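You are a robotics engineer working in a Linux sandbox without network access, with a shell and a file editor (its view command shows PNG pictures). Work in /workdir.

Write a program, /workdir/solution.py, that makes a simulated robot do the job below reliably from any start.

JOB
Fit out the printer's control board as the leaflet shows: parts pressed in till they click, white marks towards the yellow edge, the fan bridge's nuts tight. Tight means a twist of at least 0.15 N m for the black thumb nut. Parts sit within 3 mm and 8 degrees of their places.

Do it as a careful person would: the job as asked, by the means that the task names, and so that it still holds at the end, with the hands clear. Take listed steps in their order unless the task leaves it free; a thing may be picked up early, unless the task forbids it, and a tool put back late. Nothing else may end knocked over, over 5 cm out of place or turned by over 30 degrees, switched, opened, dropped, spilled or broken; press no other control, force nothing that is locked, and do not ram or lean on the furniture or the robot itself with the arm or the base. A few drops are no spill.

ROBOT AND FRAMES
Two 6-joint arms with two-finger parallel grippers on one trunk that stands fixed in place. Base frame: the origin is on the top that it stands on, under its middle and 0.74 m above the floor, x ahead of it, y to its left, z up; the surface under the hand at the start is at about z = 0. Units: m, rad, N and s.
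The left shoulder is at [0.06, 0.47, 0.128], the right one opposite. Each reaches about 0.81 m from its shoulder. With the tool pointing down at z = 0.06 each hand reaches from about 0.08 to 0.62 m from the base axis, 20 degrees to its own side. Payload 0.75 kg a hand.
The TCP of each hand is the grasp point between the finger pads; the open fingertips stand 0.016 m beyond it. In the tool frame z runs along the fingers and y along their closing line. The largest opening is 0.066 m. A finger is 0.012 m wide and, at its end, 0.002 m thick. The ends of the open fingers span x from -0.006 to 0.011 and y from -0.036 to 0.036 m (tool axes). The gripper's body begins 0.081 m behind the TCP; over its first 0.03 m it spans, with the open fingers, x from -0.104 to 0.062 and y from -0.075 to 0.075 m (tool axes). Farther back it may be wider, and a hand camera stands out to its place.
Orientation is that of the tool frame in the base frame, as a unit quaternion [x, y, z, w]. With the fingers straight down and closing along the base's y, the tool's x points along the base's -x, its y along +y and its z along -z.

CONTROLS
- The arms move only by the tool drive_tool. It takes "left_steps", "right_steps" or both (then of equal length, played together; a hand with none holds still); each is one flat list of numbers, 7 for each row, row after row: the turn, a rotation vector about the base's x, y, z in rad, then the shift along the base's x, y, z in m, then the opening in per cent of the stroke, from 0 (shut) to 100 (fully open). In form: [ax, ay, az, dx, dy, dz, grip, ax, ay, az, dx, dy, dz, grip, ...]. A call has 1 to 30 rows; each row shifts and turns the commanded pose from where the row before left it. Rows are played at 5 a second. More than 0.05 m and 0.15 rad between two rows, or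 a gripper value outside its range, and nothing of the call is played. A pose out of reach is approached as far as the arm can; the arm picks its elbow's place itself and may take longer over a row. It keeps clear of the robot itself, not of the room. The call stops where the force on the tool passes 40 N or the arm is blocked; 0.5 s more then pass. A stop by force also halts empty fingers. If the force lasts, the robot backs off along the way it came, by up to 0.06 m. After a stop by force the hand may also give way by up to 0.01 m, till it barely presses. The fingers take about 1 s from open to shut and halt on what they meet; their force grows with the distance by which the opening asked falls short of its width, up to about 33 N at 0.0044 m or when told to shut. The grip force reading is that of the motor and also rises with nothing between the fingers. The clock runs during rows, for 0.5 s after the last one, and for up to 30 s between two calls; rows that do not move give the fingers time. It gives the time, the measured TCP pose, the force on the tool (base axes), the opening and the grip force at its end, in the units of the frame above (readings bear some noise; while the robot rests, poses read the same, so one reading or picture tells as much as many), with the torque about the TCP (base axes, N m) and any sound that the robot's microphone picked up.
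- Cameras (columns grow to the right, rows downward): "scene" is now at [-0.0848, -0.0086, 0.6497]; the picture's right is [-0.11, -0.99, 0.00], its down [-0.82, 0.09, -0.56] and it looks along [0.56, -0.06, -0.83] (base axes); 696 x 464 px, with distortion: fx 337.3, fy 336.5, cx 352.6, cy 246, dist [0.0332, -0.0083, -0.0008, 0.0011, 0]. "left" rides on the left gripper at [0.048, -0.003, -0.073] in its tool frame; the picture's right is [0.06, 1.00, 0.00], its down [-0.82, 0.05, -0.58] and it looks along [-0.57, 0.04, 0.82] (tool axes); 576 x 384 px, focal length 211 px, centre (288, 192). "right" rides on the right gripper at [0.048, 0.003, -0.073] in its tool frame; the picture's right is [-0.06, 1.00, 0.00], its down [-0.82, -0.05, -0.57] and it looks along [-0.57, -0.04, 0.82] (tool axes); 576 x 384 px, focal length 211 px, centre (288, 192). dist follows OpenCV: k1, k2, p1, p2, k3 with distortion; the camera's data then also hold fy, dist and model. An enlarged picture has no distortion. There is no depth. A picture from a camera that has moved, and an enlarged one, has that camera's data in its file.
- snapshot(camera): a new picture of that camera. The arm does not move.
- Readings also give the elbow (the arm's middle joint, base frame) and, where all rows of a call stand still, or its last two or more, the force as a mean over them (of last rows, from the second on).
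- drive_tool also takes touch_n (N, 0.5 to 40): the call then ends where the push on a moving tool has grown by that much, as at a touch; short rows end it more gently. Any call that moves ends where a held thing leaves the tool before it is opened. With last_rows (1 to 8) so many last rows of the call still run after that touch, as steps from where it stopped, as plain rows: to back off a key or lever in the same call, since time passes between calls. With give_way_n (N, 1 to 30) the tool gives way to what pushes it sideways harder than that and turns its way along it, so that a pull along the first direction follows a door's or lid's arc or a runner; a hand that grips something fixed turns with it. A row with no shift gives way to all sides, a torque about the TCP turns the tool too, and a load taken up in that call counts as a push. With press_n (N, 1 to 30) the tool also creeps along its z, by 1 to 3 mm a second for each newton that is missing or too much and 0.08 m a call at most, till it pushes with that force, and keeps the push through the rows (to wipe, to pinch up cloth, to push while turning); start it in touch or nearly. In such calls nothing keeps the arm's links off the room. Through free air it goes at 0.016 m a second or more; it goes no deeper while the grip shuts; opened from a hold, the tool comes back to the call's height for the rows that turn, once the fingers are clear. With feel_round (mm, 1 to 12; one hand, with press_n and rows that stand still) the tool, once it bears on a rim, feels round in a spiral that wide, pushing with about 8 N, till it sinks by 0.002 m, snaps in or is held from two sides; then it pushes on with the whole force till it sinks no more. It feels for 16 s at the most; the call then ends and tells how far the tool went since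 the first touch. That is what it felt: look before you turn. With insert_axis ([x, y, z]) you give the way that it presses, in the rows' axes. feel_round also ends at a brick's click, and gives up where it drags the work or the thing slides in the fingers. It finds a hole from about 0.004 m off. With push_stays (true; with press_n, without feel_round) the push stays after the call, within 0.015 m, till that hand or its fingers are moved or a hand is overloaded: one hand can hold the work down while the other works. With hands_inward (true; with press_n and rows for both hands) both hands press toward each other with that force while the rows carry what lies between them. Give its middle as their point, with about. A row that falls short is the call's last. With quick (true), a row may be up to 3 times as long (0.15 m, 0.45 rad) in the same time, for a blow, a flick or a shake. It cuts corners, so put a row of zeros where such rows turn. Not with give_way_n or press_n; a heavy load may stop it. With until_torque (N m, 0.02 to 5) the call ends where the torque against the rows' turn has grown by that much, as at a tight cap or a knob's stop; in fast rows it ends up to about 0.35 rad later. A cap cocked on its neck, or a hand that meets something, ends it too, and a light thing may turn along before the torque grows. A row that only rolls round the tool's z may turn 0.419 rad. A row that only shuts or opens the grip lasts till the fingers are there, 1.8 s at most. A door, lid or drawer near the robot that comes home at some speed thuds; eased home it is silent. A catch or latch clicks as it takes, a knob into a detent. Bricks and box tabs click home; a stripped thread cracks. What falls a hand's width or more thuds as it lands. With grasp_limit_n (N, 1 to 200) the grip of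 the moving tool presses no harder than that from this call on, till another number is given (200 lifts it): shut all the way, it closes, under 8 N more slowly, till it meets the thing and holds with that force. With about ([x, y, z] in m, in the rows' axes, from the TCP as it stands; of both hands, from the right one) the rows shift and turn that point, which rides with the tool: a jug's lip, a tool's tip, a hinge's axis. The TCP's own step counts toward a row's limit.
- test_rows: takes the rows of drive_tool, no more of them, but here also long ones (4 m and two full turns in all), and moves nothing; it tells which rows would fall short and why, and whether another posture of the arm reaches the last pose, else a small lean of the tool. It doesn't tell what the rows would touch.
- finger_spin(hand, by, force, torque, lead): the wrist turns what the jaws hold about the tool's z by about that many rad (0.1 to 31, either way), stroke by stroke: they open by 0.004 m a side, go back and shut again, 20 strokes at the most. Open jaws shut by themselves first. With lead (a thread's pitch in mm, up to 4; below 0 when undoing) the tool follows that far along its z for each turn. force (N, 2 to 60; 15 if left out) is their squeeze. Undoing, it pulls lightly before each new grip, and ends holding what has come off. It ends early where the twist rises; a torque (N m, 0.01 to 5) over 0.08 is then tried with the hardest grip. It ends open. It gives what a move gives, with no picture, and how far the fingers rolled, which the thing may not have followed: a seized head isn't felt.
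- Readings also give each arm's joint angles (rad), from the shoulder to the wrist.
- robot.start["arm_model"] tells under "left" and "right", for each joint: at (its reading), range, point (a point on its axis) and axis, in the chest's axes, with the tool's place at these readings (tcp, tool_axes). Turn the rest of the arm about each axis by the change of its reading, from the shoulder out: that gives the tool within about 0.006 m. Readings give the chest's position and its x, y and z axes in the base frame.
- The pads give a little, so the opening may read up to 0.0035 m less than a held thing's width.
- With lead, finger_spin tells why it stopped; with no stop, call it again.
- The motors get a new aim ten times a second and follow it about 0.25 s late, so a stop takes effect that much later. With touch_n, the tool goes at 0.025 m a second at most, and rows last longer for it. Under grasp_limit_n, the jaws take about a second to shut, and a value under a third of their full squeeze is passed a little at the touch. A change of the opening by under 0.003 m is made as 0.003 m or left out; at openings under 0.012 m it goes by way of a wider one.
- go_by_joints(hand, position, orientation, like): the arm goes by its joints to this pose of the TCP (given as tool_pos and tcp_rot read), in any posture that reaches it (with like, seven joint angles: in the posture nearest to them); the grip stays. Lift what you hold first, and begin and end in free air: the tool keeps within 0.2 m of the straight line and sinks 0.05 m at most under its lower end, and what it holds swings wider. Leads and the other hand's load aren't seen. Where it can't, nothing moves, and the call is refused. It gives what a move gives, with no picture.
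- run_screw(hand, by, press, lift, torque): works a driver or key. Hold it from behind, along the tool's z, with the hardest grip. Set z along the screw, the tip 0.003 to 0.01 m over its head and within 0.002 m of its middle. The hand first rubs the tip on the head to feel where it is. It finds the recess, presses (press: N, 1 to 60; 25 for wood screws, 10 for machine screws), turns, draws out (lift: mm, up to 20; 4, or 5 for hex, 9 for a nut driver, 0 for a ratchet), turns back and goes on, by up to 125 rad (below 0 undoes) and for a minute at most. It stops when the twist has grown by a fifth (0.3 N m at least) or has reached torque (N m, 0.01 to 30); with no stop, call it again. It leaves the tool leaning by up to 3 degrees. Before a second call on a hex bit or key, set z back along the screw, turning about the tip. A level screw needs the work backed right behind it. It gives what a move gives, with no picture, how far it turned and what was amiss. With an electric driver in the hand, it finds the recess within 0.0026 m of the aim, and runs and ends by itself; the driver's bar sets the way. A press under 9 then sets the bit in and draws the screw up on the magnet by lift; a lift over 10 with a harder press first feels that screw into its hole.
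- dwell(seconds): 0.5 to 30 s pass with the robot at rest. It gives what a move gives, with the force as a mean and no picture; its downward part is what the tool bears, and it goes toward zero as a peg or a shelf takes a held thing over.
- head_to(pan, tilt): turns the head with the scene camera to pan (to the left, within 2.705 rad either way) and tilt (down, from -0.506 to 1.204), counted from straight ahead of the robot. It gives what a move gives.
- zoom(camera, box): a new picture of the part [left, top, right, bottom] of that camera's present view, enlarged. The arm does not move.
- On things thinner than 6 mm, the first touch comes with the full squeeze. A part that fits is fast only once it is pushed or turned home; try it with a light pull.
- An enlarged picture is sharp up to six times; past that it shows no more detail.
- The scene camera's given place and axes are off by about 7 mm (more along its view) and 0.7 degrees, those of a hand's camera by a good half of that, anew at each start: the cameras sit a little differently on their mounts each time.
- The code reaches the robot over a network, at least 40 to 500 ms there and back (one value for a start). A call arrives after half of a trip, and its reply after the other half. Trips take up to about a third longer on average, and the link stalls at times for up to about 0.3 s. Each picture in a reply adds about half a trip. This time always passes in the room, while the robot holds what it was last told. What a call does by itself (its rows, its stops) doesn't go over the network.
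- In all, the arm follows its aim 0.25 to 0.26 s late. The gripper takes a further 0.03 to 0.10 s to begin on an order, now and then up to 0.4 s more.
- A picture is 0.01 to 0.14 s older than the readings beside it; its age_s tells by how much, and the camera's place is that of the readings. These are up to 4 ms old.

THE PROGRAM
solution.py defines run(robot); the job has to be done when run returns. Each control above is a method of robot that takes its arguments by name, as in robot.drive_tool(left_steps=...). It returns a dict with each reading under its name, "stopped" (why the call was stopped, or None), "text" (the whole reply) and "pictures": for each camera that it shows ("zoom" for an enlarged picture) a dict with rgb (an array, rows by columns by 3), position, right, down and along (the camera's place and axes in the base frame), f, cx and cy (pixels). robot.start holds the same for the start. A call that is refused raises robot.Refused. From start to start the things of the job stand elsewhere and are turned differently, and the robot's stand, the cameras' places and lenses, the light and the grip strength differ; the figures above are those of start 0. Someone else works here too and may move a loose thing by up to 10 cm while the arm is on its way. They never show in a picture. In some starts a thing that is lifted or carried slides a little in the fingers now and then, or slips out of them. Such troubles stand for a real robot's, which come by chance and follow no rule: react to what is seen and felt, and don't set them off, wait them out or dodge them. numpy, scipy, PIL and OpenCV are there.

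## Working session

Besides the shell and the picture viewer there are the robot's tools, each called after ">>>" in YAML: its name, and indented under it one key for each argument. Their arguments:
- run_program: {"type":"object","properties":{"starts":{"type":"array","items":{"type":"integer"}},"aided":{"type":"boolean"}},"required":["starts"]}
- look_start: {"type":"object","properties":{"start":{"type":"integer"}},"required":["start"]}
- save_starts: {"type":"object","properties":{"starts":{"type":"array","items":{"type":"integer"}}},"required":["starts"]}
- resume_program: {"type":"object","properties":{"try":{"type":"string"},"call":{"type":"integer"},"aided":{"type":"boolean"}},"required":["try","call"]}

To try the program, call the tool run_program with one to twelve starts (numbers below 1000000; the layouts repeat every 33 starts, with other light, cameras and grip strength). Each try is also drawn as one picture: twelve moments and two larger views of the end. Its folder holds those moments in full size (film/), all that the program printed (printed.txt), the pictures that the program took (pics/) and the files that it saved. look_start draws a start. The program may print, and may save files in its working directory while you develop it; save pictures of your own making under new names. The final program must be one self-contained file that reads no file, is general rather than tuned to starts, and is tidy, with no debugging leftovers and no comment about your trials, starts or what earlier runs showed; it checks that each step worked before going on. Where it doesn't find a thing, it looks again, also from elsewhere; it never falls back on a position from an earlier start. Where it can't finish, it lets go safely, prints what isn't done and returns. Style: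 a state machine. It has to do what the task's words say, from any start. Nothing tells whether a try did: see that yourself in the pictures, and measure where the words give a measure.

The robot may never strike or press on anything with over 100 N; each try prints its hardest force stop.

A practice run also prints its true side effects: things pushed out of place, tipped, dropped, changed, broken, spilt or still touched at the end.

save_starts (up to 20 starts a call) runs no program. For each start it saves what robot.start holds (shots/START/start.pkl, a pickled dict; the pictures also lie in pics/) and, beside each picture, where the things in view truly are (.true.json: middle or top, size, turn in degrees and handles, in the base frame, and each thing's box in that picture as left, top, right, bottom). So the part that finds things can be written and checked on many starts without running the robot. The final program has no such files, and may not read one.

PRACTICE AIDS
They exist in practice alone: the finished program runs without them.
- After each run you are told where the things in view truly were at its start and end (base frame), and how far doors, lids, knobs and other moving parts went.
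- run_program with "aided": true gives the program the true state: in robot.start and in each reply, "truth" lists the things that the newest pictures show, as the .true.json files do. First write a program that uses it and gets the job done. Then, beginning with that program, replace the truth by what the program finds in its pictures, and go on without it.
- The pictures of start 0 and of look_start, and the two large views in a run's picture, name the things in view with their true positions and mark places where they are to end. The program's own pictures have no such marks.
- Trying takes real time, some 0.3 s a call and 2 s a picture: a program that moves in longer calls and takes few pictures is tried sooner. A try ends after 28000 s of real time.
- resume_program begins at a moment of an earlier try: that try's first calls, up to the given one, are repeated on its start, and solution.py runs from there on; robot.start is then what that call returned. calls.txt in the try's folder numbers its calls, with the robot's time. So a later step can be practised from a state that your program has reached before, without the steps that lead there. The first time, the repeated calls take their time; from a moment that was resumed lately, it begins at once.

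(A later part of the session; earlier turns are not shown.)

```bash
cd /workdir; cat src/50_rig.py src/60_room.py src/65_spots.py
```

```text
# ---------------------------------------------------------------------------------------------
# The robot
# ---------------------------------------------------------------------------------------------

class Trouble(Exception):
    """A step did not work out."""


SAG = np.zeros(6)  # rad that each joint gives per N m of load
GAINS = np.array([43.0, 265, 227, 10, 37, 10])  # N m that each motor pulls with per rad that it is off its aim


class Camera:
    """Takes pictures. `mount` is its pose on whatever carries it."""

    def __init__(self, rig, name):
        shot = rig.robot.start["pictures"][name]
        self.rig, self.name = rig, name
        self.white = np.percentile(shot["rgb"].reshape(-1, 3), 98, axis=0)
        self.lens = Picture.of(shot, self.white)
        self.barrel = np.array(shot.get("dist", (0, 0))[:2], float)
        self.mount = self.lens.camera

    @property
    def pose(self):
        return self.mount

    def snapshot(self):
        return self.develop(self.rig.ask("snapshot", camera=self.name)["pictures"][self.name])

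    def close_up(self, points):
        """An enlarged picture that holds these points of the base frame."""
        seen = carry(inverse(self.pose), np.reshape(points, (-1, 3)))
        flat = seen[:, :2] / np.maximum(seen[:, 2:], 15)
        square = np.minimum((flat ** 2).sum(1, keepdims=True), 2)
        pixels = self.lens.focal * flat * (1 + self.barrel[0] * square + self.barrel[1] * square ** 2) + self.lens.centre
        size, low, high = self.lens.size, pixels.min(0), pixels.max(0)
        half = np.ceil(size[0] * np.clip(((high - low) / size).max(), 1 / 6, 1) / 6) * np.array([3, 2])
        corner = np.round(np.clip((low + high) / 2, half, size - half) - half)
        box = [int(value) for value in (*corner, *(corner + 2 * half))]
        return self.develop(self.rig.ask("zoom", camera=self.name, box=box)["pictures"]["zoom"])

    def develop(self, shot):
        picture = Picture.of(shot, self.white)
        picture.camera = self.pose
        return picture


class Arm(Camera):
    """An arm with its camera. `motors` are its joints as read, `joints` as they truly stand."""

    def __init__(self, rig, name):
        super().__init__(rig, name)
        self.offsets = np.zeros(6)
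        self.read(rig.robot.start)
        self.mount = inverse(self.tool) @ self.mount
        self.aim = self.motors.copy()   # the joints that the motors pull towards
        self.command = DOWN             # the orientation that the rows have asked for so far
        self.grip = self.opening        # the opening asked for
        self.load = None                # the part that it holds, if any
        side = np.sign(SHOULDERS[name][1])
        self.home = backward(name, pose(DOWN, (300, side * 560, 250)))

    def read(self, reply):
        self.motors = backward(self.name, pose(Rotation.from_quat(reply[self.name + "_tcp_rot"]).as_matrix(),
                                               1000 * np.array(reply[self.name + "_tool_pos"])))
        self.opening = 1000 * reply[self.name + "_opening"]
        self.force = np.array(reply.get(self.name + "_mean force", reply[self.name + "_wrist_force"]))
        self.torque = np.array(reply[self.name + "_torque"])
        self.update()

    def update(self):
        self.joints = self.motors + self.slack(self.motors)
        self.tool = forward(self.name, self.joints)

    def slack(self, joints):
        return self.offsets + SAG * gravity_loads(self.name, joints)

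    @property
    def pose(self):
        return self.tool @ self.mount

    def fingers(self):
        """The fingers, with their poses in the base frame."""
        return [(shape, self.tool @ place) for shape, place in finger_places(self.opening)]

    def dead_band(self):
        """How far each joint stays behind its aim, for friction."""
        wrist = self.tool[:3, 3] - WRIST_TO_TCP * self.tool[:3, 2] - SHOULDERS[self.name]
        return np.array([2.3, 2 + 0.022 * norm(wrist[:2]), 5.5, 3, 3, 2.3]) / 1000

    def eased(self, goal):
        """A tool pose, leaned about the fingertips as far as it takes to keep the elbow bent."""
        tips, wrist = carry(goal, TIP), carry(goal, -WRIST_TO_TCP * Z)
        span = wrist - SHOULDERS[self.name]
        axis = np.cross(unit(span), wrist - tips)
        return nudge(np.r_[unit(axis) * max(0.0, norm(span) - LONGEST_SPAN) / max(norm(axis), 100), 0, 0, 0], tips) @ goal

    def line(self, goal, stride):
        """Postures along a straight way of the fingertips to a tool pose, at most `stride` mm apart."""
        step, tips = gap(self.tool, goal, TIP), carry(self.tool, TIP)
        count = int(max(norm(step[3:]) / stride, norm(step[:3]) / 0.1)) + 1
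        return backward(self.name, np.array([nudge(step * k / count, tips) @ self.tool for k in range(1, count + 1)]))


class Rig:
    """The robot's calls, with the joints' friction allowed for."""

    def __init__(self, robot):
        self.robot = robot
        self.clicks = 0
        self.arms = [Arm(self, "left"), Arm(self, "right")]
        self.scene = Camera(self, "scene")

    def other(self, arm):
        return self.arms[1 - self.arms.index(arm)]

    def ask(self, control, **arguments):
        """Calls a control, and listens for clicks."""
        try:
            reply = getattr(self.robot, control)(**arguments)
        except self.robot.Refused as refusal:
            raise Trouble(f"{control} was refused: {refusal}") from None
        self.clicks += any("heard" in line and "snap" in line for line in reply["text"].splitlines())
        return reply

    def call(self, control, **arguments):
        """Calls a control that moves the arms."""
        reply = self.ask(control, **arguments)
        for arm in self.arms:
            arm.read(reply)
        return reply

    def rows(self, arm, steps, **options):
        """Plays steps (turn, shift in mm) of one arm's aim, with its grip as set."""
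        grip = float(np.clip(100 * arm.grip / FULL_OPENING, 0, 100))
        flat = [float(value) for step in steps for value in (*step[:3], *(np.array(step[3:]) / 1000), grip)]
        reply = self.call("drive_tool", **{arm.name + "_steps": flat}, **options)
        arm.command = functools.reduce(lambda R, step: turn(step[:3]) @ R, steps, arm.command)
        measured = forward(arm.name, arm.motors)[:3, :3]
        if reply["stopped"] or "out of reach" in reply["text"] or angle_between(arm.command, measured) > 0.2:
            arm.command = measured
        return reply

    def follow(self, arm, postures, rest=0, **options):
        """Leads an arm through these postures, one to a row. Returns the last reply."""
        band, start = arm.dead_band(), arm.motors
        last, aim, steps = start, arm.aim, []
        lead, pushed = np.clip(aim - start, -band, band), np.zeros(6, bool)
        for wanted in postures - arm.slack(postures):
            moving = np.abs(wanted - last) > 0.0006
            lead, pushed = np.where(moving, np.sign(wanted - last) * band, lead), pushed | moving
            last = np.where(moving, wanted, last)
            step = gap(forward(arm.name, aim), forward(arm.name, last + lead))
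            pieces = int(max(norm(step[:3]) / 0.145, norm(step[3:]) / 48)) + 1
            steps += [step / pieces] * pieces
            aim = last + lead
        steps += [np.zeros(6)] * rest
        for first in range(0, len(steps), 30):
            reply = self.rows(arm, steps[first:first + 30], **options)
            if reply["stopped"]:
                arm.aim = arm.motors.copy()
                return reply
        arm.aim = np.where(pushed, arm.motors + lead, np.clip(aim, arm.motors - band, arm.motors + band))
        return reply

    def lead(self, arm, postures, rest=1):
        """The same, where nothing should stop the arm."""
        stopped = self.follow(arm, postures, rest)["stopped"]
        if stopped:
            raise Trouble(stopped)

    def move(self, arm, goal, stride=12.0, rest=1):
        """Moves the tool straight to a pose."""
        postures = arm.line(goal, stride)
        if leeway(postures).min() < -0.1 or norm(gap(forward(arm.name, postures[-1]), goal)[3:]) > 1:
            raise Trouble("a pose is out of reach")
        self.lead(arm, postures, rest)

    def settle(self, arm, goal, across=0.6, along=1.0, tries=6, points=(TIP,)):
        """Corrects the tool till some points of it are within so many mm of their goals, across and along the fingers."""
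        for attempt in range(tries + 1):
            errors = np.array([gap(arm.tool, goal, point) for point in points]) @ twice(goal)
            ease = 1 + 0.15 * max(0, attempt - 2)
            if (np.hypot(*errors[:, 3:5].T).max() < across * ease and np.abs(errors[:, 5]).max() < along * ease
                    and norm(errors[0, :3]) < 1.2 * DEG):
                return True
            if attempt < tries:
                self.move(arm, goal)
        return False

    def withdraw(self, arm, way, stride=12.0):
        """Shifts the fingertips, as far as the arm reaches."""
        postures = np.clip(arm.line(arm.eased(shift(way) @ arm.tool), stride), JOINT_LOW - 0.08, JOINT_HIGH + 0.08)
        self.lead(arm, postures)

    def push(self, arm, point, forces, sways=None):
        """Presses at a point with one force after the other, a row each, while the aim sways by small moves."""
        effects, band = joint_effects(arm.name, arm.joints, point), arm.dead_band()
        aim, steps = arm.aim, []
        for force, sway in zip(forces, np.zeros((len(forces), 6)) if sways is None else sways):
            strain = effects[3:].T @ force / 1000 / GAINS
            wanted = arm.motors + strain + np.clip(2 * strain, -band, band) + np.linalg.solve(effects, sway)
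            steps.append(gap(forward(arm.name, aim), forward(arm.name, wanted)))
            aim = wanted
        reply = self.rows(arm, steps)
        arm.aim = arm.motors.copy() if reply["stopped"] else aim
        return reply

    def roll(self, arm, angle, pace=0.4, **options):
        """Turns the wrist alone, by `pace` rad a row at most. Says whether it got to the end."""
        count, axis = int(abs(angle) / pace) + 1, arm.command[:, 2]
        for rows in np.array_split(np.arange(count), (count + 29) // 30):
            if self.rows(arm, [np.r_[axis * angle / count, 0, 0, 0]] * len(rows), **options)["stopped"]:
                arm.aim = arm.motors.copy()
                return False
        arm.aim = arm.aim + angle * np.eye(6)[5]
        return True

    def relax(self, arm):
        """Takes all push off the tool."""
        step = gap(forward(arm.name, arm.aim), forward(arm.name, arm.motors))
        arm.aim = arm.motors.copy()
        self.rows(arm, [step / 2] * 2)

    def set_grip(self, arm, opening, **options):
        arm.grip = float(np.clip(opening, 0, FULL_OPENING))
        return self.rows(arm, [np.zeros(6)], **options)
# ---------------------------------------------------------------------------------------------
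# Ways through the room
# ---------------------------------------------------------------------------------------------

# Balls that cover an arm: link, middle, radius.
ARM_BALLS = ([(1, (0, 0, z), 55) for z in (100, 200)] + [(2, (0, 0, z), 52) for z in (0, 70, 140)]
             + [(2, (0, 0, z), 42) for z in (200, 250, 300)]
             + [(6, (0, 0, -150), 45), (6, (3, 0, -2), 24), (6, (2, 0, -40), 38), (6, (52, 0, -80), 22)]
             + [(6, (x, 0, -120), 36) for x in (-45, -82)] + [(6, (0, y, -92), 33) for y in (-52, 0, 52)])
LINKS = slice(0, 9)  # the balls down to the wrist

TABLE = Shape([block(3000, 3000, (-100, 0), "white")], 500)
CLUTTER = Shape([block(3000, 3000, (-100, 32), "white")], 500)
# The bench's walls, and its far corners, where other things are kept.
SURROUNDINGS = Shape([block((740, 900), 1700, (0, 900), "white")]
                     + [solid for side in (-1, 1) for solid in (block(1800, about(side * 900, 100), (0, 900), "white"),
                                                                block((535, 740), about(side * 740, 230), (0, 170), "white"),
                                                                block((630, 740), about(side * 550, 200), (0, 100), "white"))], 500)
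MAST = Shape([column(5, 0, 50, (0, 16), "black"), block((-45, 35), 50, (0, 130), "black"),
              block((-60, 10), 44, (130, 480), "black")], 6)
HEAD = Shape([block((-160, 30), 150, (460, 760), "black"), block((-110, 30), 70, (130, 480), "black")], 50)
BASES = Shape([solid for x, y, _ in SHOULDERS.values() for solid in (
    column(x, y, 106, (0, 22), "black"), column(x, y, 76, (22, 150), "black"), block((-130, 0), about(y, 130), (0, 60), "black"))], 6)
FITTED_BOARD = Shape([block((-70, 72), 220, (-60, 40), "metal"), block((20, 68), 220, (0, 54), "metal")], 50)
LEAFLET = Shape([(np.array([(x, y, z) for x, z in ((0, 0), (170, 300), (340, 0)) for y in (-218, 218)], float), "white", 0.0)], 8)


def arm_balls(arm, postures, opening):
    """Middles and radii of balls that cover an arm and what it holds, for an array of postures."""
    chain = links(arm.name, postures)
    balls = ARM_BALLS + [(6, (3, side * (opening / 2 + 6), z), radius) for side in (-1, 1) for z, radius in ((4, 15), (-42, 32))]
    if arm.load is not None:
        body, held = arm.load.kind.body, arm.load.place
        size = body.high - body.low
        count = int(size.max() / np.sort(size)[1] + 0.5)
        long = np.eye(3)[size.argmax()] * size.max()
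        balls = balls + [(6, carry(held, body.middle + long * ((k + 0.5) / count - 0.5)), norm(size - long * (1 - 1 / count)) / 2)
                         for k in range(count)]
    middles = [chain[link][..., :3, :3] @ np.array(middle, float) + chain[link][..., :3, 3] for link, middle, _ in balls]
    return np.stack(middles, -2), np.array([radius for _, _, radius in balls], float)


class Room:
    """Plans the arms' ways round the board, the leaflet, the camera's mast and each other."""

    def __init__(self, rig):
        self.rig = rig
        self.obstacles = [(shape, np.eye(4)) for shape in (CLUTTER, SURROUNDINGS, MAST, HEAD)]

    def furnish(self, board, leaflet):
        self.obstacles[4:] = [(FITTED_BOARD, board), (LEAFLET, leaflet)]

    def clearance(self, arm, postures, alone=False, balls=slice(None)):
        """Free room round the arm, or round some of its balls, in each of these postures."""
        middles, radii = arm_balls(arm, postures, max(arm.opening, arm.grip))
        free = np.min([shape.distance(carry(inverse(place), middles)) for shape, place in self.obstacles], 0)
        near_base = np.linalg.norm(middles[..., 8:, :2] - SHOULDERS[arm.name][:2], axis=-1) - 95
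        free[..., 8:] = np.minimum(free[..., 8:], np.maximum(near_base, middles[..., 8:, 2] - 330))
        if not alone:
            other = self.rig.other(arm)
            theirs, their_radii = arm_balls(other, other.joints, other.opening)
            free = np.minimum(free, (np.linalg.norm(middles[..., None, :] - theirs, axis=-1) - their_radii).min(-1))
        return (free - radii)[..., balls].min(-1)

    @staticmethod
    def leg(arm, start, end):
        """Postures from one to another, a row apart, slower at both ends."""
        probe = forward(arm.name, np.linspace(start, end, 9))
        steps = np.array([gap(a, b) for a, b in zip(probe, probe[1:])])
        rows = 8 * max(np.linalg.norm(steps[:, :3], axis=1).max() / 0.135, np.linalg.norm(steps[:, 3:], axis=1).max() / 40,
                       np.abs(end - start).max() / 8 / 0.2)
        pace = np.r_[0.5, np.ones(int(rows)), 0.5, 0.2]
        return start + np.outer(np.cumsum(pace) / pace.sum(), end - start)

    def is_free(self, arm, start, end):
        """Whether the way keeps its distance, or at least comes no nearer than its ends are."""
        count = int(np.abs(end - start) @ [14, 14, 10, 6, 6, 4]) + 3
        free = self.clearance(arm, np.linspace(start, end, count))
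        share = np.linspace(0, 1, count)
        needed = np.minimum(20, np.minimum(free[0] - 2 + 2.5 * count * share, free[-1] - 2 + 2.5 * count * (1 - share)))
        return bool((free >= needed).all())

    def route(self, arm, goal):
        """The postures to pass on the way to a goal, ending with it."""
        start = arm.joints
        if self.is_free(arm, start, goal):
            return [goal]
        raised = [[backward(arm.name, shift(lift * Z - back * T[:3, 2]) @ T)
                   for lift, back in ((50, 0), (0, 60), (110, 0), (60, 60), (170, 0))] for T in forward(arm.name, [start, goal])]
        stops = np.vstack(raised + [arm.home] + [a + (b - a) * share + RANDOM.normal(size=(25, 6)) * [0.2, 0.25, 0.3, 0.2, 0.3, 0.2]
                                                 for a, b in ((start, goal), (arm.home, goal), (arm.home, start)) for share in (0.3, 0.7)])
        stops = stops[(leeway(stops) > 0) & (stops[:, 2] > 0.45) & (self.clearance(arm, stops) > 20)]

        def length(a, b):
            return np.linalg.norm((a - b) * [3, 3, 2.5, 1, 1, 0.7], axis=-1)

        first, last = [], []
        for stop in stops[np.argsort(length(start, stops) + length(stops, goal))]:
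            there, back = self.is_free(arm, start, stop), self.is_free(arm, stop, goal)
            if there and back:
                return [stop, goal]
            first, last = first + [stop] * there, last + [stop] * back
        pairs = sorted(itertools.product(first[:15], last[:15]), key=lambda pair: length(start, pair[0]) + length(*pair) + length(pair[1], goal))
        for a, b in pairs:
            if self.is_free(arm, a, b):
                return [a, b, goal]
        raise Trouble("there is no free way")

    def travel(self, arm, goal):
        """Takes the arm to a posture."""
        for _ in range(2):
            stops = [arm.joints] + self.route(arm, goal)
            self.rig.lead(arm, np.vstack([self.leg(arm, a, b) for a, b in zip(stops, stops[1:])]))
            if norm(gap(arm.tool, forward(arm.name, goal))[3:]) < 25 and np.abs(arm.joints - goal).max() < 0.5:
                return
        raise Trouble("the arm did not get there")

    def approach(self, arm, goal, *offsets):
        """Travels to the first reachable one of some offsets from a tool pose, and goes on straight from there."""
        for offset in offsets:
            stop = backward(arm.name, shift(offset) @ goal)
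            if leeway(stop) > 0.03 and stop[2] > 0.42:
                self.travel(arm, stop)
                return self.rig.move(arm, goal)
        self.travel(arm, backward(arm.name, goal))
# ---------------------------------------------------------------------------------------------
# Patches of colour
# ---------------------------------------------------------------------------------------------

PART_COLOURS = sorted({kind.colour for kind, _ in PLAN})
BENCH_LOW, BENCH_HIGH = np.array([-60.0, -760.0]), np.array([700.0, 760.0])  # where parts are sought


@dataclass(eq=False)
class Spot:
    """A patch of colour that may be a part."""
    colour: str
    at: np.ndarray
    area: float


def over_board(board, point):
    return bool((np.abs(carry(inverse(board), point)[:2]) < (70, 109)).all())


def on_plane(picture, pixel, height):
    """The point at this height that a pixel shows."""
    ray, eye = picture.ray(pixel) @ picture.camera[:3, :3].T, picture.camera[:3, 3]
    return eye + ray * ((height - eye[2]) / np.minimum(ray[..., 2:], -0.05))


def outlines(picture, things):
    """Mask of the pixels that these things, with their poses in the base frame, cover."""
    mask = np.zeros(picture.size[::-1], "u1")
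    for shape, place in things:
        for corners, _, _ in shape.solids:
            seen = carry(inverse(picture.camera) @ place, corners)
            ahead, behind = seen[seen[:, 2] > 5], seen[seen[:, 2] <= 5]
            if len(ahead):
                cuts = [a + (b - a) * (a[2] - 5) / (a[2] - b[2]) for a in ahead for b in behind]
                pixels = np.clip(picture.project(np.vstack([ahead] + cuts)), -30000, 30000)
                cv2.fillConvexPoly(mask, cv2.convexHull(np.round(pixels).astype(np.int32)), 1)
    return mask


def find_spots(picture, known, board):
    """The patches of the parts' colours in a picture, but for the things known to be there."""
    rim = np.array([(u, v) for u in np.linspace(0, 1, 5) for v in np.linspace(0, 1, 5)]) * picture.size
    footprint, eye = on_plane(picture, rim, 10)[:, :2], picture.camera[:3, 3]
    low, high = np.maximum(footprint.min(0), BENCH_LOW), np.minimum(footprint.max(0), BENCH_HIGH)
    if (high - low).min() < 30:
        return []
    grid = np.stack(np.meshgrid(np.arange(low[0], high[0]), np.arange(low[1], high[1]), [10.0]), -1)[:, :, 0]
    seen = carry(inverse(picture.camera), grid)
    pixels = picture.project(seen).astype("f")
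    from_above = cv2.remap(cv2.blur(picture.rgb, (2, 2)), pixels, None, cv2.INTER_LINEAR, borderMode=cv2.BORDER_REPLICATE)
    covered = cv2.remap(outlines(picture, known) | (picture.rgb.max(2) == 0), pixels, None, cv2.INTER_NEAREST)
    usable = picture.shows(seen) & (seen[..., 2] < 2.5 * picture.focal) & (cv2.dilate(covered, np.ones((5, 5))) == 0)
    tone = np.clip(np.sqrt(from_above) * 230, 0, 255).astype("u1")
    stands_out = usable & (cv2.absdiff(tone, cv2.medianBlur(tone, 71)).max(2) > 22)
    likeness, spots = colour_maps(from_above), []
    for colour in PART_COLOURS:
        mask = (stands_out & (likeness[COLOURS.index(colour)] > 0.5)).astype("u1")
        mask = cv2.morphologyEx(cv2.morphologyEx(mask, cv2.MORPH_CLOSE, np.ones((3, 3))), cv2.MORPH_OPEN, np.ones((3, 3)))
        if colour == "black":
            mask = cv2.morphologyEx(mask, cv2.MORPH_OPEN, cv2.getStructuringElement(cv2.MORPH_ELLIPSE, (7, 7)))
        _, _, stats, middles = cv2.connectedComponentsWithStats(mask)
        share = cv2.blur(likeness[COLOURS.index(colour)] * usable, (61, 61))
        for (_, _, width, height, area), middle in zip(stats[1:], middles[1:]):
            sprawling = colour == "gold" and share[int(middle[1]), int(middle[0])] > 0.45
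            if (90 if colour == "black" else 25) < area and max(width, height) < (130 if colour == "black" else 65) and not sprawling:
                at = np.r_[low + middle, 10.0]
                higher = eye + (at - eye) * (eye[2] - BOARD_HEIGHT - 8) / (eye[2] - 10)
                start, end = carry(inverse(board), [eye, at])
                if over_board(board, higher):
                    spots.append(Spot(colour, higher, float(area)))
                elif SURROUNDINGS.distance(at) > 0 and SUPPLY.cast(start, (end - start)[None])[0][0] > 1:
                    spots.append(Spot(colour, at, float(area)))
    return spots
```

```bash
cd /workdir; cat src/80_planner.py; cat dev/debug.py dev/lib.py; cat dev/lg.sh
```

```text
# ---------------------------------------------------------------------------------------------
# Planning grasps
# ---------------------------------------------------------------------------------------------

SPARE = 4.5       # how far each finger stands off a part before it closes
RELEASE = 2.5     # and how far it opens to let a fitted part go
HAND_OVER = 1.0   # the cost of passing a part on; all costs are in this measure
FETCHING_OUT = 7.0  # and that of setting it down to take it anew
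LUMP = Shape([block(20, 20, (-10, 12), "white")], 4)  # stands for a part that has not been recognised
FINGER_EDGES = np.array([(x0 + back * slope, y0 + back * flare, 16 - back) for back in (0, 1.5, 3, 5, 7, 10, 14, 20, 30, 45)
                         for x0, slope in ((-1.8, -0.36), (8.2, 0.21)) for y0, flare in ((0, 0.1), (1.6, 0.43))]
                        + [(x, y, 16) for x in (0.7, 3.2, 5.7) for y in (0, 1.6)], "f")
PALM_BALLS = np.array([(*middle, radius) for link, middle, radius in ARM_BALLS if link == 6 and middle[2] < -60], "f")


@dataclass
class Grasps:
    """Poses of the tool in a part's frame, with the widths between the fingers and the costs."""
    tool: np.ndarray
    width: np.ndarray
    cost: np.ndarray
    slant: np.ndarray = None  # by so much the fingers close askew, and turn the part into their line

    def __post_init__(self):
        if self.slant is None:
            self.slant = np.zeros_like(self.cost)

    def __getitem__(self, index):
        return Grasps(*(values[index] for values in vars(self).values()))

    def __len__(self):
        return len(self.cost)

    def __add__(self, other):
        return Grasps(*(np.concatenate(pair) for pair in zip(vars(self).values(), vars(other).values())))

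    def dearer(self, cost):
        """Those that stay possible at this further cost."""
        return Grasps(self.tool, self.width, self.cost + cost, self.slant)[np.isfinite(cost)]

    def turned(self, turns):
        """The same holds, for each of some turns that leave the part looking the same."""
        return functools.reduce(Grasps.__add__, [Grasps(S @ self.tool, self.width, self.cost, self.slant) for S in turns])

    def slanted(self, angle):
        return Grasps(self.tool, self.width, self.cost + 4 * abs(angle), np.full(len(self), angle))

    @property
    def closing(self):
        """The tool's poses while the fingers close."""
        turns = np.broadcast_to(np.eye(4), self.tool.shape).copy()
        turns[..., :3, :3] = spin(0, self.slant)
        return self.tool @ shift(TIP - 3 * Z) @ turns @ shift(3 * Z - TIP)

    def best(self, count):
        return self[np.argsort(self.cost)[:count]]


def seen_from(tools, points):
    """Points in the frames of an array of tools."""
    return (np.asarray(points, "f") - tools[..., None, :3, 3].astype("f")) @ tools[..., :3, :3].astype("f")


def finger_distance(points, width, spare):
    """How far points of the tool's frame lie, at least, from the room that the fingers sweep to take a thing."""
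    x, y, back = points[..., 0], np.abs(points[..., 1]) - (width[..., None] / 2).astype("f"), 16 - points[..., 2]
    wide = np.minimum(back, 62)
    sides = np.maximum((-1.8 - 0.36 * wide - x) * 0.94, (x - 8.2 - 0.21 * wide) * 0.98)
    return np.maximum(np.maximum(sides, np.maximum(-back, back - 85)), np.maximum(-y, (y - spare - 1.6 - 0.43 * wide) * 0.92))


def finger_points(points, width):
    """Points given for one shut finger, on both fingers at each of these widths."""
    moved = points + (width[:, None, None] / 2 * Y).astype("f")
    return np.concatenate([moved, moved * np.array([1, -1, 1], "f")], 1)


def placed(tools, points):
    """Points of each tool's frame in the frame that the tools are given in."""
    return points @ np.swapaxes(tools[..., :3, :3], -1, -2).astype("f") + tools[..., None, :3, 3].astype("f")


@functools.lru_cache(None)
def grasps_of(kind):
    """All ways to pinch a kind of part, the dearer the less of the pads they put on it."""
    pad = np.array([(x, 0, z) for x in np.linspace(-1, 7.4, 7) for z in np.linspace(10.4, 15.6, 7)])
    tools, widths, costs = [], [], []
    for grip, angle, sense in itertools.product(kind.grips, np.arange(24) * 15 * DEG, (-1, 1)):
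        low, high, closing = np.array(grip.low, float), np.array(grip.high, float), np.eye(3)[grip.axis]
        R = frame(spin(grip.axis, angle) @ np.roll(closing, 1), sense * closing)
        wide, _, deep = np.abs(R.T) @ (high - low) / 2
        for bite, side in itertools.product((3, 4.2, 6, 8.5, 12), np.arange(-4, 5) * 3.2):
            if abs(side) < wide + 2:
                T = pose(R, (low + high) / 2 + R @ ((side, 0, bite - deep) - TIP))
                inside = np.minimum(carry(T, pad) - low, high - carry(T, pad)).min(1)
                share = np.mean(np.clip(inside / 1.5, 0, 1))
                if share > 0.16:
                    tools.append(T)
                    widths.append((high - low) @ closing)
                    costs.append(grip.cost + 3 * max(0, 0.5 - share) + 0.2 * (1 - share) + 0.1 * abs(np.sin(2 * angle)))
    grasps = Grasps(np.array(tools), np.array(widths), np.array(costs))
    own = seen_from(grasps.tool, kind.body.points)
    proud = np.abs(own[..., 1]) > grasps.width[:, None] / 2 + 0.3
    free = np.where(proud, finger_distance(own, grasps.width, SPARE), 9).min(1)
    grasps = grasps.dearer(np.where(free > 0.8, 0.3 * np.clip(2 - free, 0, 2), np.inf))
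    return grasps.turned(kind.symmetry[:max(1, len(kind.symmetry) // 2)])


def hand_clearance(tools, widths, spare, things):
    """Free room between the hand, in each of these poses, and some things."""
    tips = placed(tools, TIP[None].astype("f"))[:, 0]
    middle = tips.mean(0)
    corners = finger_points(np.array([(x, y, z) for x, z in ((-1.8, 16), (8.2, 16)) for y in (0, spare + 1.6)]
                                     + [(x, spare + 18.8, -24) for x in (-16.2, 16.7)], "f"), widths)
    corners, palm = placed(tools, corners), placed(tools, PALM.corners[None].astype("f"))
    free, edges = np.full(len(tools), 20.0), [np.zeros((0, 3))]
    for shape, place in things:
        distance = shape.distance(carry(inverse(place), middle))
        if distance < 80:
            free = np.minimum(free, shape.distance(carry(inverse(place), corners)).min(1))
        if distance < 200 and carry(place, shape.hull)[:, 2].max() > middle[2] + 10:
            free = np.minimum(free, shape.distance(carry(inverse(place), palm)).min(1) - 6)
        if distance < 200:
            edges.append(carry(place, shape.points))
    edges = np.vstack(edges)
    away, above = np.linalg.norm(edges[:, :2] - middle[:2], axis=1), edges[:, 2] - tips[:, 2].min()
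    close, high = edges[(above > -8) & (away < 45 + 1.5 * above) & (away < 110)], edges[(above > 25) & (away < 200)][::3]
    for k in range(0, len(tools), 200):
        some = slice(k, k + 200)
        if len(close):
            free[some] = np.minimum(free[some], finger_distance(seen_from(tools[some], close), widths[some], spare).min(1))
        if len(high):
            free[some] = np.minimum(free[some], PALM.distance(seen_from(tools[some], high)).min(1) - 6)
    return free


def sharing_cost(first, second):
    """For each pair of grasps, the cost of two hands holding the part like that at once."""
    cost = np.full((len(first), len(second)), np.inf)
    a, b = np.nonzero(first.tool[:, :3, 2] @ second.tool[:, :3, 2].T < np.cos(68 * DEG))
    palms = [placed(grasps.tool, PALM_BALLS[None, :, :3]) for grasps in (first, second)]
    edges = [placed(grasps.tool, finger_points(FINGER_EDGES, grasps.width)) for grasps in (first, second)]
    for k in range(0, len(a), 3000):
        i, j = a[k:k + 3000], b[k:k + 3000]
        free = finger_distance(seen_from(second.tool[j], edges[0][i]), second.width[j], SPARE).min(1)
        i, j, free = i[free > 0.7], j[free > 0.7], free[free > 0.7]
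        free = np.minimum(free, finger_distance(seen_from(first.tool[i], edges[1][j]), first.width[i], SPARE).min(1))
        apart = np.linalg.norm(palms[0][i, :, None] - palms[1][j, None], axis=-1) - PALM_BALLS[:, 3] - PALM_BALLS[:, 3:]
        free = np.minimum(free, apart.min((1, 2)) / 4)
        opposed = np.maximum(0, -(first.tool[i, :3, 2] * second.tool[j, :3, 2]).sum(1) - 0.5)
        cost[i, j] = np.where(free > 0.7, 0.5 * np.clip(2.7 - free, 0, 2) + opposed, np.inf)
    return cost


def strain(postures):
    """The cost of working in these postures: near the joints' limits, stretched, or with a straight wrist."""
    cost = (4 * np.maximum(0, 0.2 - leeway(postures)) + 3 * np.maximum(0, 0.7 - postures[..., 4])
            + 1.5 * np.maximum(0, 1 - postures[..., 2]) + 10 * np.maximum(0, 0.7 - postures[..., 2]))
    return np.where((leeway(postures) > 0.02) & (postures[..., 2] > 0.45), cost, np.inf)


def lean(tools):
    return np.arccos(np.clip(-tools[..., 2, 2], -1, 1))


class Planner:
    """Finds the cheapest way to get a part from where it is into a hand that can fit it at its seat."""

    def __init__(self, bench, kind, seat):
        self.bench, self.room, self.kind, self.seat = bench, bench.room, kind, shift(seat)
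        self.whim = 0.0  # after a failure, costs are shaken by this much to give another plan a chance
        self.targets = {}

    def reach_cost(self, arm, tools):
        postures = backward(arm.name, tools)
        cost = np.maximum(strain(postures), strain(backward(arm.name, tools @ shift(-20 * Z))))
        fine = np.isfinite(cost)
        cost[fine] += np.where(self.room.clearance(arm, postures[fine], True, LINKS) > 5, 0, np.inf)
        return cost + RANDOM.uniform(0, self.whim, len(cost))

    def fitting(self, arm, grasps):
        """The grasps with which an arm can fit the part, at what that costs."""
        bench, kind = self.bench, self.kind
        grasps = grasps[lean(grasps.tool) < 33 * DEG]
        tools = bench.board @ self.seat @ grasps.tool
        if kind is NUT:  # the wrist turns it, upright, and from the far end of its range if it can
            reach = {name: norm((bench.board @ self.seat)[:2, 3] - shoulder[:2]) for name, shoulder in SHOULDERS.items()}
            cost = (0.5 * (lean(grasps.tool) / (7 * DEG)) ** 2 + 0.2 * np.linalg.norm(grasps.tool[:, :2, 3], axis=1)
                    + 0.06 * (backward(arm.name, tools)[:, 5] - JOINT_LOW[5])
                    + (np.inf if reach[arm.name] > max(545, min(reach.values())) else 0))
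        else:
            off_centre = np.linalg.norm((grasps.tool @ (*(TIP - 3 * Z), 1))[:, :2], axis=1)
            cost = 0.5 * (lean(grasps.tool) / (13 * DEG)) ** 2 + (0.03 if kind is BRIDGE else 0.1) * off_centre
        end_on = np.maximum(0, 20 * DEG - np.arccos(unit((grasps.tool @ arm.mount)[:, :3, 3])[:, 2])) * kind.shape.high[2] / 8
        grasps = grasps.dearer(cost + end_on + self.reach_cost(arm, tools))
        if len(grasps) == 0:
            return grasps
        things = [(BOARD_BODY, bench.board)] + bench.mounted()
        begun, home = (hand_clearance(bench.board @ self.seat @ shift(lift * Z) @ grasps.tool, grasps.width, RELEASE, things)
                       for lift in (max(2.0, kind.stem - 3), -1.0))
        return grasps.dearer(np.where(begun > 0.8, 0.25 * np.clip(3 - begun, 0, 3) + 0.15 * np.clip(1 - home, 0, 3), np.inf))

    def obstacles(self, part, rise=0.0):
        """The things that stand about on the bench."""
        bench = self.bench
        things = [(HOLDERS, shift(rise * Z) @ bench.mat), (BOARD_BODY, bench.board), (LEAFLET, bench.leaflet)]
        things += [(MAST, np.eye(4)), (BASES, np.eye(4))] + bench.mounted()
        things += [(other.kind.body, other.pose) for other in bench.parts if other is not part]
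        return things + [(LUMP, shift(spot.at)) for spot in bench.spots
                         if spot.area > 120 and spot.at[2] < 30 and norm(spot.at - part.middle) > 25]

    def picking(self, arm, part, slant):
        """The grasps with which an arm can pick the part up, at what that costs."""
        bench, grasps = self.bench, grasps_of(self.kind)
        grasps = grasps.slanted(slant) + grasps.slanted(-slant) if slant else grasps
        grasps = grasps[lean(part.pose @ grasps.closing) < 52 * DEG]
        tools = part.pose @ grasps.closing
        start = carry(inverse(bench.board), part.middle)
        blind = BOARD_BODY.cast(start, (inverse(bench.board) @ tools @ arm.mount)[:, :3, 3] - start)[0] < 1
        grasps = grasps.dearer(0.6 * (lean(tools) / (45 * DEG)) ** 2 + 1.5 * blind + self.reach_cost(arm, tools)).best(900)
        if len(grasps) == 0:
            return grasps
        rise = np.clip(bench.afloat(self.kind, part.pose, bench.floors()), -5, 3)
        tools = part.pose @ grasps.closing
        floor = hand_clearance(tools, grasps.width, SPARE, [(shape, shift(rise * Z) @ place) for shape, place in bench.floors()])
        free = hand_clearance(tools, grasps.width, SPARE, self.obstacles(part, rise))
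        return grasps.dearer(np.where((floor > 0) & (free > -2), 0.2 * np.clip(1.5 - floor, 0, 2) + 0.3 * np.clip(3 - free, 0, 5)
                                      + 2 * (free < 0), np.inf))

    def goals(self, arm, detour):
        """Grasps that an arm may take over, with the cost from there on: to fit the part, or to pass it back."""
        if (arm, detour) not in self.targets:
            grasps = grasps_of(self.kind)
            if detour:
                ends, between = self.goals(self.bench.rig.other(arm), False).best(30), grasps.dearer(RANDOM.uniform(0, 0.25, len(grasps))).best(300)
                onward = (sharing_cost(between, ends) + ends.cost).min(1, initial=np.inf)
                self.targets[arm, detour] = between.dearer(HAND_OVER + onward).best(150)
            else:
                self.targets[arm, detour] = self.fitting(arm, grasps).best(80)
        return self.targets[arm, detour]

    def onward(self, arm, holds, bound):
        """The cheapest way on from one of these holds: its cost, the hold, and the other hand's grasp, if it takes over."""
        turned = holds.turned(self.kind.symmetry)
        direct = self.fitting(arm, turned).best(1)
        best = (bound, None, None)
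        if len(direct) and direct.cost[0] < bound:
            k = np.abs(turned.tool - direct.tool[0]).sum((1, 2)).argmin()
            best = (direct.cost[0], holds[k % len(holds)], None)
        holds = holds.best(150)
        for detour in (False, True):
            if best[0] > holds.cost.min() + (1 + detour) * HAND_OVER:
                goals = self.goals(self.bench.rig.other(arm), detour)
                cost = holds.cost[:, None] + HAND_OVER + sharing_cost(holds, goals) + goals.cost
                if cost.size and cost.min() < best[0]:
                    i, j = np.unravel_index(cost.argmin(), cost.shape)
                    best = (cost[i, j], holds[i], goals[j])
        return best

    def first_grasp(self, part):
        """The arm that picks the part up, and its grasp. A part that is hemmed in is first only fetched out."""
< truncated lines 262-332 >
...opment aids, appended to the program
import pickle as _pickle, time as _time, sys as _sys
_sys.path.insert(0,'/workdir/dev')
np.set_printoptions(precision=2,suppress=True,linewidth=170)
_LOG=open('log.txt','w',buffering=1); _CLOCK=[0.0,0]
_VERBOSE=[False]; _LAST=[]; _PIC=[]
def say(*a): print('[%4.0f #%d]'%tuple(_CLOCK),*a,file=_LOG)
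def _wrap(cls,name,after=None,before=None):
    f=getattr(cls,name)
    def g(self,*a,**k):
        if before: before(self,*a,**k)
        r=f(self,*a,**k)
        if after: after(r,self,*a,**k)
        return r
    setattr(cls,name,g)
def _called(r,self,control,**k):
    _CLOCK[0]=r['clock']; _CLOCK[1]+=1
    if 'truth' in r: TRUTH[:]=r['truth']
    extra=[l for l in r['text'].split('\n') if not l.startswith(('clock','left_','right_','chest','head pan','left joints','right joints','truth'))]
    if r['stopped'] or extra: say('   reply',control,r['stopped'],' | '.join(extra)[:400])
    _pickle.dump(dict(n=_CLOCK[1],control=control,args=k,clock=r['clock'],stopped=r['stopped'],arms={a.name:dict(motors=a.motors,joints=a.joints,aim=a.aim,tool=a.tool,force=a.force,torque=np.array(r[a.name+'_torque']),opening=a.opening) for a in self.arms}),_CALLS); _CALLS.flush()
TRUTH=[]; _CALLS=open('calls.pkl','wb')
_wrap(Rig,'call',_called)
_wrap(Rig,'ask',lambda r,s,c,**k: c in('zoom','snapshot') and 'heard' in r['text'] and say('   reply',c,[l for l in r['text'].split('\n') if 'heard' in l]))
def _developed(P,self,shot):
    _CLOCK[1]+=1; P.number=_CLOCK[1]; P.white=self.white; P.cam=self.name; _PIC[:]=[P]
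_wrap(Camera,'develop',_developed)
def _name(shape):
    for k,v in globals().items():
        for o in (v.values() if isinstance(v,dict) else v if isinstance(v,list) else [v]):
            if o is shape: return k
            if isinstance(o,Kind) and o.shape is shape: return o.name
    return 'other'
def _tracked(fit,self,T,spread,pivot=None,*a,**k):
    P=self.picture; pv=self.shape.middle if pivot is None else pivot; g=twice(T).T@gap(T,fit.pose,pv); sd=np.sqrt(np.diag(fit.covariance))
    if _VERBOSE[0]: say('   track',getattr(P,'cam',''),getattr(P,'number',''),_name(self.shape),'e %.2f c %.2f seen %.0f'%(fit.edges,fit.colour,fit.seen),'moved',g[:3]/DEG,g[3:],'sd',sd[:3]/DEG,sd[3:])
    _LAST[:]=[fit,self]
_wrap(Matcher,'track',_tracked)
# state saving for resumed runs
def _known():
    out={}
    for k,v in globals().items():
        for n,o in (v.items() if isinstance(v,dict) else enumerate(v) if isinstance(v,list) else [(None,v)]):
            if k.startswith('_'): continue
            if isinstance(o,(Kind,Shape)): out[(k,n)]=o
            if isinstance(o,Kind):
                for j,g in enumerate(o.grips): out[(k,n,j)]=g
    for k,v in globals().items():
        if isinstance(v,type) and v.__module__==Shape.__module__ : out[('class',k)]=v
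    return out
def save(b,tag):
    known={id(o):k for k,o in _known().items()}; rb=(b.bench if hasattr(b,'bench') else b).rig.robot; known[id(rb)]='robot'
    class Pk(_pickle.Pickler):
        def persistent_id(self,o): return known.get(id(o))
        def reducer_override(self,o):
            if isinstance(o,Picture): return (type(o),(o.rgb[:1,:1],o.focal,o.centre,o.camera),{'size':o.size})
            if isinstance(o,Planner): return (type(o),(o.bench,o.kind,o.seat[:3,3]))
            return NotImplemented
    with open('state_%s.pkl'%tag,'wb') as f: Pk(f).dump((b,SAG,list(_CLOCK),list(TRUTH)))
    say('saved',tag)
def load(robot,path):
    known=_known(); known['robot']=robot
    class Up(_pickle.Unpickler):
        def persistent_load(self,k): return known[k]
    b,sag,clock,truth=Up(open('/workdir/runs/'+path,'rb')).load(); SAG[:]=sag; _CLOCK[:]=clock; TRUTH[:]=truth
    for a in getattr(b,'rig').arms:
        if not hasattr(a,'command'): a.command=forward(a.name,a.motors)[:3,:3]
    return b
_PICS=open('pics.pkl','wb')
def keep(P,tag,**k): _pickle.dump(dict(tag=tag,n=P.number,cam=P.cam,white=P.white,focal=P.focal,centre=P.centre,camera=P.camera,jpg=cv2.imencode('.jpg',np.clip(P.rgb*P.white+0.5,0,255).astype('u1'),[1,97,cv2.IMWRITE_JPEG_SAMPLING_FACTOR,cv2.IMWRITE_JPEG_SAMPLING_FACTOR_444])[1],**k),_PICS); _PICS.flush()
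def report(b):
    c=b.calibration; sd=np.sqrt(np.diag(c.covariance)); u=np.r_[[1/DEG]*3,1,1,1]
    say('board',c.board[:3,3],turn_vector(c.board[:3,:3])/DEG,'sd',sd[c.slots['board']]*u)
    for a in b.rig.arms: say(a.name,a.offsets/DEG,'sd',sd[c.slots[a.name+' joints']]/DEG,'mount',a.mount[:3,3],'sd',sd[c.slots[a.name]]*u,a.white)

def _hid(h): return [(s.solids,p) for s,p in h]
def _watch(f):
    def g(self,camera,part,angle,distance,picture=None,astray=np.eye(4)):
        before=part.pose; cov=part.covariance; fits=[]; tr=Matcher.track
        def t(m,*a,**k): r=tr(m,*a,**k); fits.append(r); return r
        Matcher.track=t
        try: r=f(self,camera,part,angle,distance,picture,astray)
        finally: Matcher.track=tr
        fit=min(fits,key=lambda q:np.abs(camera.pose@q.pose-part.pose).sum()); P=picture or _PIC[0]; flip=angle_between(before,part.pose)>2.5 and part.kind.flip is not None
        b=before@part.kind.flip if flip else before; m=part.kind.shape.middle; ray=unit(part.middle-camera.pose[:3,3]); own=ray@part.pose[:3,:3]
        d=gap(b,part.pose if r else camera.pose@fit.pose,m); raw=gap(part.pose,camera.pose@fit.pose,m)
        say('  watch',camera.name,part.kind.name,'OK' if r else 'BAD','e %.2f c %.2f seen %.0f sure %.0f'%(fit.edges,fit.colour,fit.seen,part.sure),'FLIP'*flip,'turned %.1f side %.1f depth %.1f (raw %+.1f %.1fdeg) sd %.1f'%(norm(d[:3])/DEG,norm(d[3:]-ray*(d[3:]@ray)),d[3:]@ray,raw[3:]@ray,norm(raw[:3])/DEG,np.sqrt(own@part.covariance[3:,3:]@own)))
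        keep(P,'watch' if r else 'BAD',T=inverse(camera.pose)@part.pose if r else fit.pose,kind=part.kind.name,prior=inverse(camera.pose)@before,cov=cov,doubt=(angle,distance),hidden=_hid(self.covers(camera,part,astray)))
        return r
    return g
Bench.watch=_watch(Bench.watch)
def _ground(f):
    def g(self,part):
        h=self.afloat(part.kind,part.pose,self.floors()); f(self,part); say('  afloat %.1f -> %.1f'%(h,self.afloat(part.kind,part.pose,self.floors())))
    return g
Bench.ground=_ground(Bench.ground)
def _compared(r,s,part,taker):
    fit,m=_LAST; E=inverse(part.holder.pose)@taker.tool; d=gap(np.eye(4),inverse(E)@fit.pose,TIP)
    say('  hands e %.2f seen %.0f'%(fit.edges,fit.seen),d[:3]/DEG,d[3:],'sd',np.sqrt(np.diag(fit.covariance))[3:]); keep(m.picture,'hands',T=fit.pose,prior=E,opening=taker.opening,kind='hand',hidden=_hid(m.hidden))
_wrap(Bench,'compare_hands',_compared)
def _locate(f):
    def g(picture,kind,near,hidden):
        fit=f(picture,kind,near,hidden); T=picture.camera@fit.pose
        say('  locate',kind.name,'e %.2f c %.2f seen %.0f score %.0f'%(fit.edges,fit.colour,fit.seen,fit.score),carry(T,kind.shape.middle),'tilt %.0f'%(np.arccos(T[2,2])/DEG))
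        keep(picture,'locate' if fit.good else 'no',T=fit.pose,kind=kind.name,near=near,hidden=_hid(hidden)); return fit
    return g
locate=_locate(locate)
def _state(name):
    f=getattr(Job,name)
    def g(self):
        if name=='begin_part': save(self,str(len(self.bench.fitted)))
        if name in ('insert','lay_bridge','start_nut','tighten'): save(self,name+str(len(self.bench.fitted)))
        say('STATE',name,self.todo[0][0].name if self.todo else '','cpu %.0f'%_time.process_time())
        try: return f(self)
        except Trouble as t: say('TROUBLE',t); raise
    g.__name__=name; setattr(Job,name,g)
for _n in 'prepare locate_bridge begin_part find pick inspect hand_over insert release check press recover give_up finish lay_bridge check_bridge start_nut screw tighten check_nut check_again put_down'.split():
    if hasattr(Job,_n): _state(_n)
_wrap(Finder,'examine',before=lambda s,spot:say(' examine',spot))
_wrap(Finder,'examine_bridge',lambda r,s,spot:(say(' bridge',spot,'e %.2f c %.2f'%(_LAST[0].edges,_LAST[0].colour),[p.middle for p in s.bench.parts if p.kind is BRIDGE]),keep(_PIC[0],'bridge',T=inverse(_PIC[0].camera)@s.bench.parts[-1].pose if s.bench.parts else _LAST[0].pose,kind=BRIDGE.name)))
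_wrap(Finder,'look_around',lambda r,s,t:(say(' look around',t),keep(_PIC[0],'around')))
_wrap(Finder,'survey',lambda r,s:say(' survey',' '.join('%s(%.0f,%.0f):%.0f'%(q.colour,*q.at[:2],q.area) for q in s.bench.spots)))
_COST=[0]; _wrap(Planner,'onward',lambda r,*a:_COST.__setitem__(0,r[0]))
def _g(g): return 'None' if g is None else 'z %s y %s tip %s w %.1f c %.2f'%(g.tool[:3,2],g.tool[:3,1],carry(g.tool,TIP),g.width,g.cost)
_wrap(Planner,'first_grasp',lambda r,s,part:say(' first grasp',r[0].name,_g(r[1]),'lean %.0f slant %.0f'%(lean(part.pose@r[1].tool)/DEG,r[1].slant/DEG)))
_wrap(Job,'inspect',lambda r,s:say(' next grasp (%.1f)'%_COST[0],_g(s.grasp),'| held',_g(s.planner.hold(s.part)[0])))
Job.inspect.__name__='inspect'
_wrap(Planner,'meeting',lambda r,s,part,g:say(' meeting',forward(part.holder.name,r)[:3,3],r))
_wrap(Rig,'set_grip',lambda r,s,arm,o,**k:say('  grip',arm.name,'%.1f -> %.1f'%(o,arm.opening)))
_wrap(Rig,'settle',lambda r,s,arm,goal,across=0,along=0,tries=0,points=(TIP,):say('  settled',r,twice(goal).T@gap(goal,arm.tool,np.mean(points,0))*np.r_[[1/DEG]*3,1,1,1]))
_SOCKET=[]
def _sighted(S,s,*a):
    _SOCKET[:]=[S,s]; t,a=s.offset(S); fit=_LAST[0]; d=gap(s.bench.board@s.seat,S)
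    say('  sight e %.2f seen %.0f'%(fit.edges,fit.seen),'board off',d[:3]/DEG,d[3:],'=> turn',t/DEG,'end',a); keep(_LAST[1].picture,'board',T=fit.pose,kind='board',hidden=_hid(_LAST[1].hidden))
_wrap(Job,'sight',_sighted)
def _pushed(r,s,arm,point,forces,sways=None):
    e=''
    if _SOCKET and _SOCKET[1].part is not None and _SOCKET[1].part.holder is arm: t,a=_SOCKET[1].offset(_SOCKET[0]); e='turn %s end %s'%(t/DEG,a)
    say('  push %.0f'%norm(forces[-1]),'F',arm.force,e or carry(arm.tool,TIP),'open %.1f'%arm.opening)
_wrap(Rig,'push',_pushed)
_wrap(Job,'see_placed',lambda r,s,*a:say('  placed e %.2f'%_LAST[0].edges,s.offset(r)[0]/DEG,s.offset(r)[1],'board',s.bench.board[:2,3]))
_wrap(Rig,'roll',lambda r,s,arm,angle,*a,**k:say('  roll %.2f'%angle,r,'q6 %.2f T %.2f'%(arm.motors[5],arm.torque[2]),'F',arm.force,'tcp',arm.tool[:3,3],'lean %.1f'%(lean(arm.tool)/DEG),'elbow %.2f'%arm.joints[2]))
def _deadline(s,*a,**k):
    if _CLOCK[0]>DEADLINE[0]: raise SystemExit('deadline')
DEADLINE=[3600]; _wrap(Rig,'relax',before=_deadline); _wrap(Room,'travel',before=_deadline)
_wrap(Job,'misfit',lambda r,s:say('  sits',r[:3]/DEG,r[3:]))
def verdict(job):
    rig=job.rig; P=rig.scene.close_up(carry(job.bench.board,BOARD.hull*1.2)); keep(P,'end'); r=rig.robot.snapshot(camera='scene'); T=r.get('truth')
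    if T:
        T=T.get('things',T) if isinstance(T,dict) else T; B=[t for t in T if t['name']=='fan bridge'][0]; a=B['yaw']; a=(a+90+90)%180-90
        for t in T:
            d=spin(2,-a*DEG)@(1000*(np.array(t['centre'])-B['centre']))+(44,0,0); say('TRUE',t['name'],d.round(1),'yaw %.0f tilt %.0f'%((t['yaw']-a+180)%360-180,t.get('tilt',0)))
    import resource; say('END clicks',rig.clicks,'todo',len(job.todo),'cpu %.0f'%_time.process_time(),'mem',resource.getrusage(0).ru_maxrss//1024)
def run(robot):
    job=Job(robot); job.run(job.prepare); verdict(job)
import sys,pickle,time,glob,json; sys.path.insert(0,'/workdir/dev')
for _f in sorted(glob.glob('/workdir/src/*.py')): exec(compile(open(_f).read(),_f,'exec'))
from mont import mont,lab
np.set_printoptions(precision=2,suppress=True,linewidth=160)
def show(pic,scale=1,gamma=0.75): return cv2.resize((np.clip(pic.rgb[:,:,::-1]*0.85,0,1)**gamma*255).astype('u1'),None,fx=scale,fy=scale,interpolation=cv2.INTER_CUBIC)
def over(im,shape,pic,T,scale=1,colour=(255,255,0),size=10):
    s=shape.sight(inverse(T)[:3,3],np.array([[0,0,1.]]),1,None,3000); Pc=carry(T,s.edge)
    for u in (pic.project(Pc[Pc[:,2]>5])+.5)*scale-.5:
        if np.abs(u).max()<5000: cv2.circle(im,tuple(int(x) for x in np.round(u*16)),size,colour,-1,cv2.LINE_AA,4)
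    return im
def draw(shape,pic,T,scale=1): return over(show(pic,scale),shape,pic,T,scale)
def tool_of(r,h): return pose(Rotation.from_quat(r[h+'_tcp_rot']).as_matrix(),1000*np.array(r[h+'_tool_pos']))
def stream(path):
    out=[]
    with open(path,'rb') as f:
        while True:
            try: out.append(pickle.load(f))
            except EOFError: return out
class Lazy(dict):
    def __missing__(self,k):
        if k!='P': raise KeyError(k)
        return Picture((self['rgb'] if 'rgb' in self else cv2.imdecode(self['jpg'],1)).astype('f')/np.asarray(self['white'],'f'),self['focal'],self['centre'],self['camera'])
def pics(run):
    out=stream('/workdir/runs/%s/pics.pkl'%run)
    return [Lazy(d) for d in out]
KIND={k.name:k for v in list(globals().values()) for k in (v.values() if isinstance(v,dict) else v if isinstance(v,list) else [v]) if isinstance(k,Kind)}
def sheet(run,sel=None,cols=4,w=440,out='v/a.png'):
    L=pics(run); ims=[]
    for k,d in enumerate(L):
        if sel is not None and not (sel(d) if callable(sel) else d['n'] in sel): continue
        im=show(d['P'])
        if 'T' in d: over(im,BOARD if d['kind']=='board' else finger_ends(d['opening']) if d['kind']=='hand' else KIND[d['kind']].shape,d['P'],d['T'])
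        ims.append(lab(im,'#%d %s'%(d['n'],d['tag'])))
    cv2.imwrite('/workdir/'+out,mont(ims,cols,w)); print(len(L),'pictures')
def state(path):
    known={}
    for k,v in list(globals().items()):
        if k.startswith('_'): continue
        for n,o in (v.items() if isinstance(v,dict) else enumerate(v) if isinstance(v,list) else [(None,v)]):
            if isinstance(o,(Kind,Shape)): known[(k,n)]=o
            if isinstance(o,Kind):
                for j,g in enumerate(o.grips): known[(k,n,j)]=g
        if isinstance(v,type): known[('class',k)]=v
    known['robot']=None
    class Up(pickle.Unpickler):
        def persistent_load(self,k): return known[k]
    b,sag,clock,truth=Up(open('/workdir/runs/'+path,'rb')).load(); SAG[:]=sag
    return b
def rect(d,origin,u,v,half=13,s=14,gamma=0.6,T=None):
    P=d['P']; g=np.arange(-half*s,half*s)/s; pts=np.array(origin)+g[None,:,None]*np.array(u)+g[:,None,None]*np.array(v)
    px=P.project(carry(d['T'] if T is None else T,pts)).astype('f'); im=cv2.remap(show(P,gamma=gamma),px,None,cv2.INTER_CUBIC)
    for k in range(-half,half+1):
        c=(0,0,255) if k%5==0 else (255,255,0); L=10 if k%5==0 else 5; x=(k+half)*s
        cv2.line(im,(x,half*s-L),(x,half*s+L),c); cv2.line(im,(half*s-L,x),(half*s+L,x),c)
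    return lab(im,'#%d'%d['n'])
_SHAPES={}
def hid(d):
    out=[]
    for s,p in d['hidden']:
        key=(len(s),round(float(sum(np.abs(c[0]).sum() for c in s)),2))
        if key not in _SHAPES: _SHAPES[key]=Shape(s,3)
        out.append((_SHAPES[key],p))
    return out
#!/bin/bash
# lg.sh RUN from to [pattern]
awk -v a=$2 -v b=$3 '{s=$0; sub(/^\[ */,"",s); t=s+0; if(t>=a&&t<=b) print}' /workdir/runs/$1/log.txt | grep -v -E "saved|survey" | grep -E "${4:-.}" | sed -E 's/ +/ /g; s/\[ /[/g; s/ \]/]/g; s/Spot\(colour=//; s/at=array//' | cut -c1-${W:-170}
```

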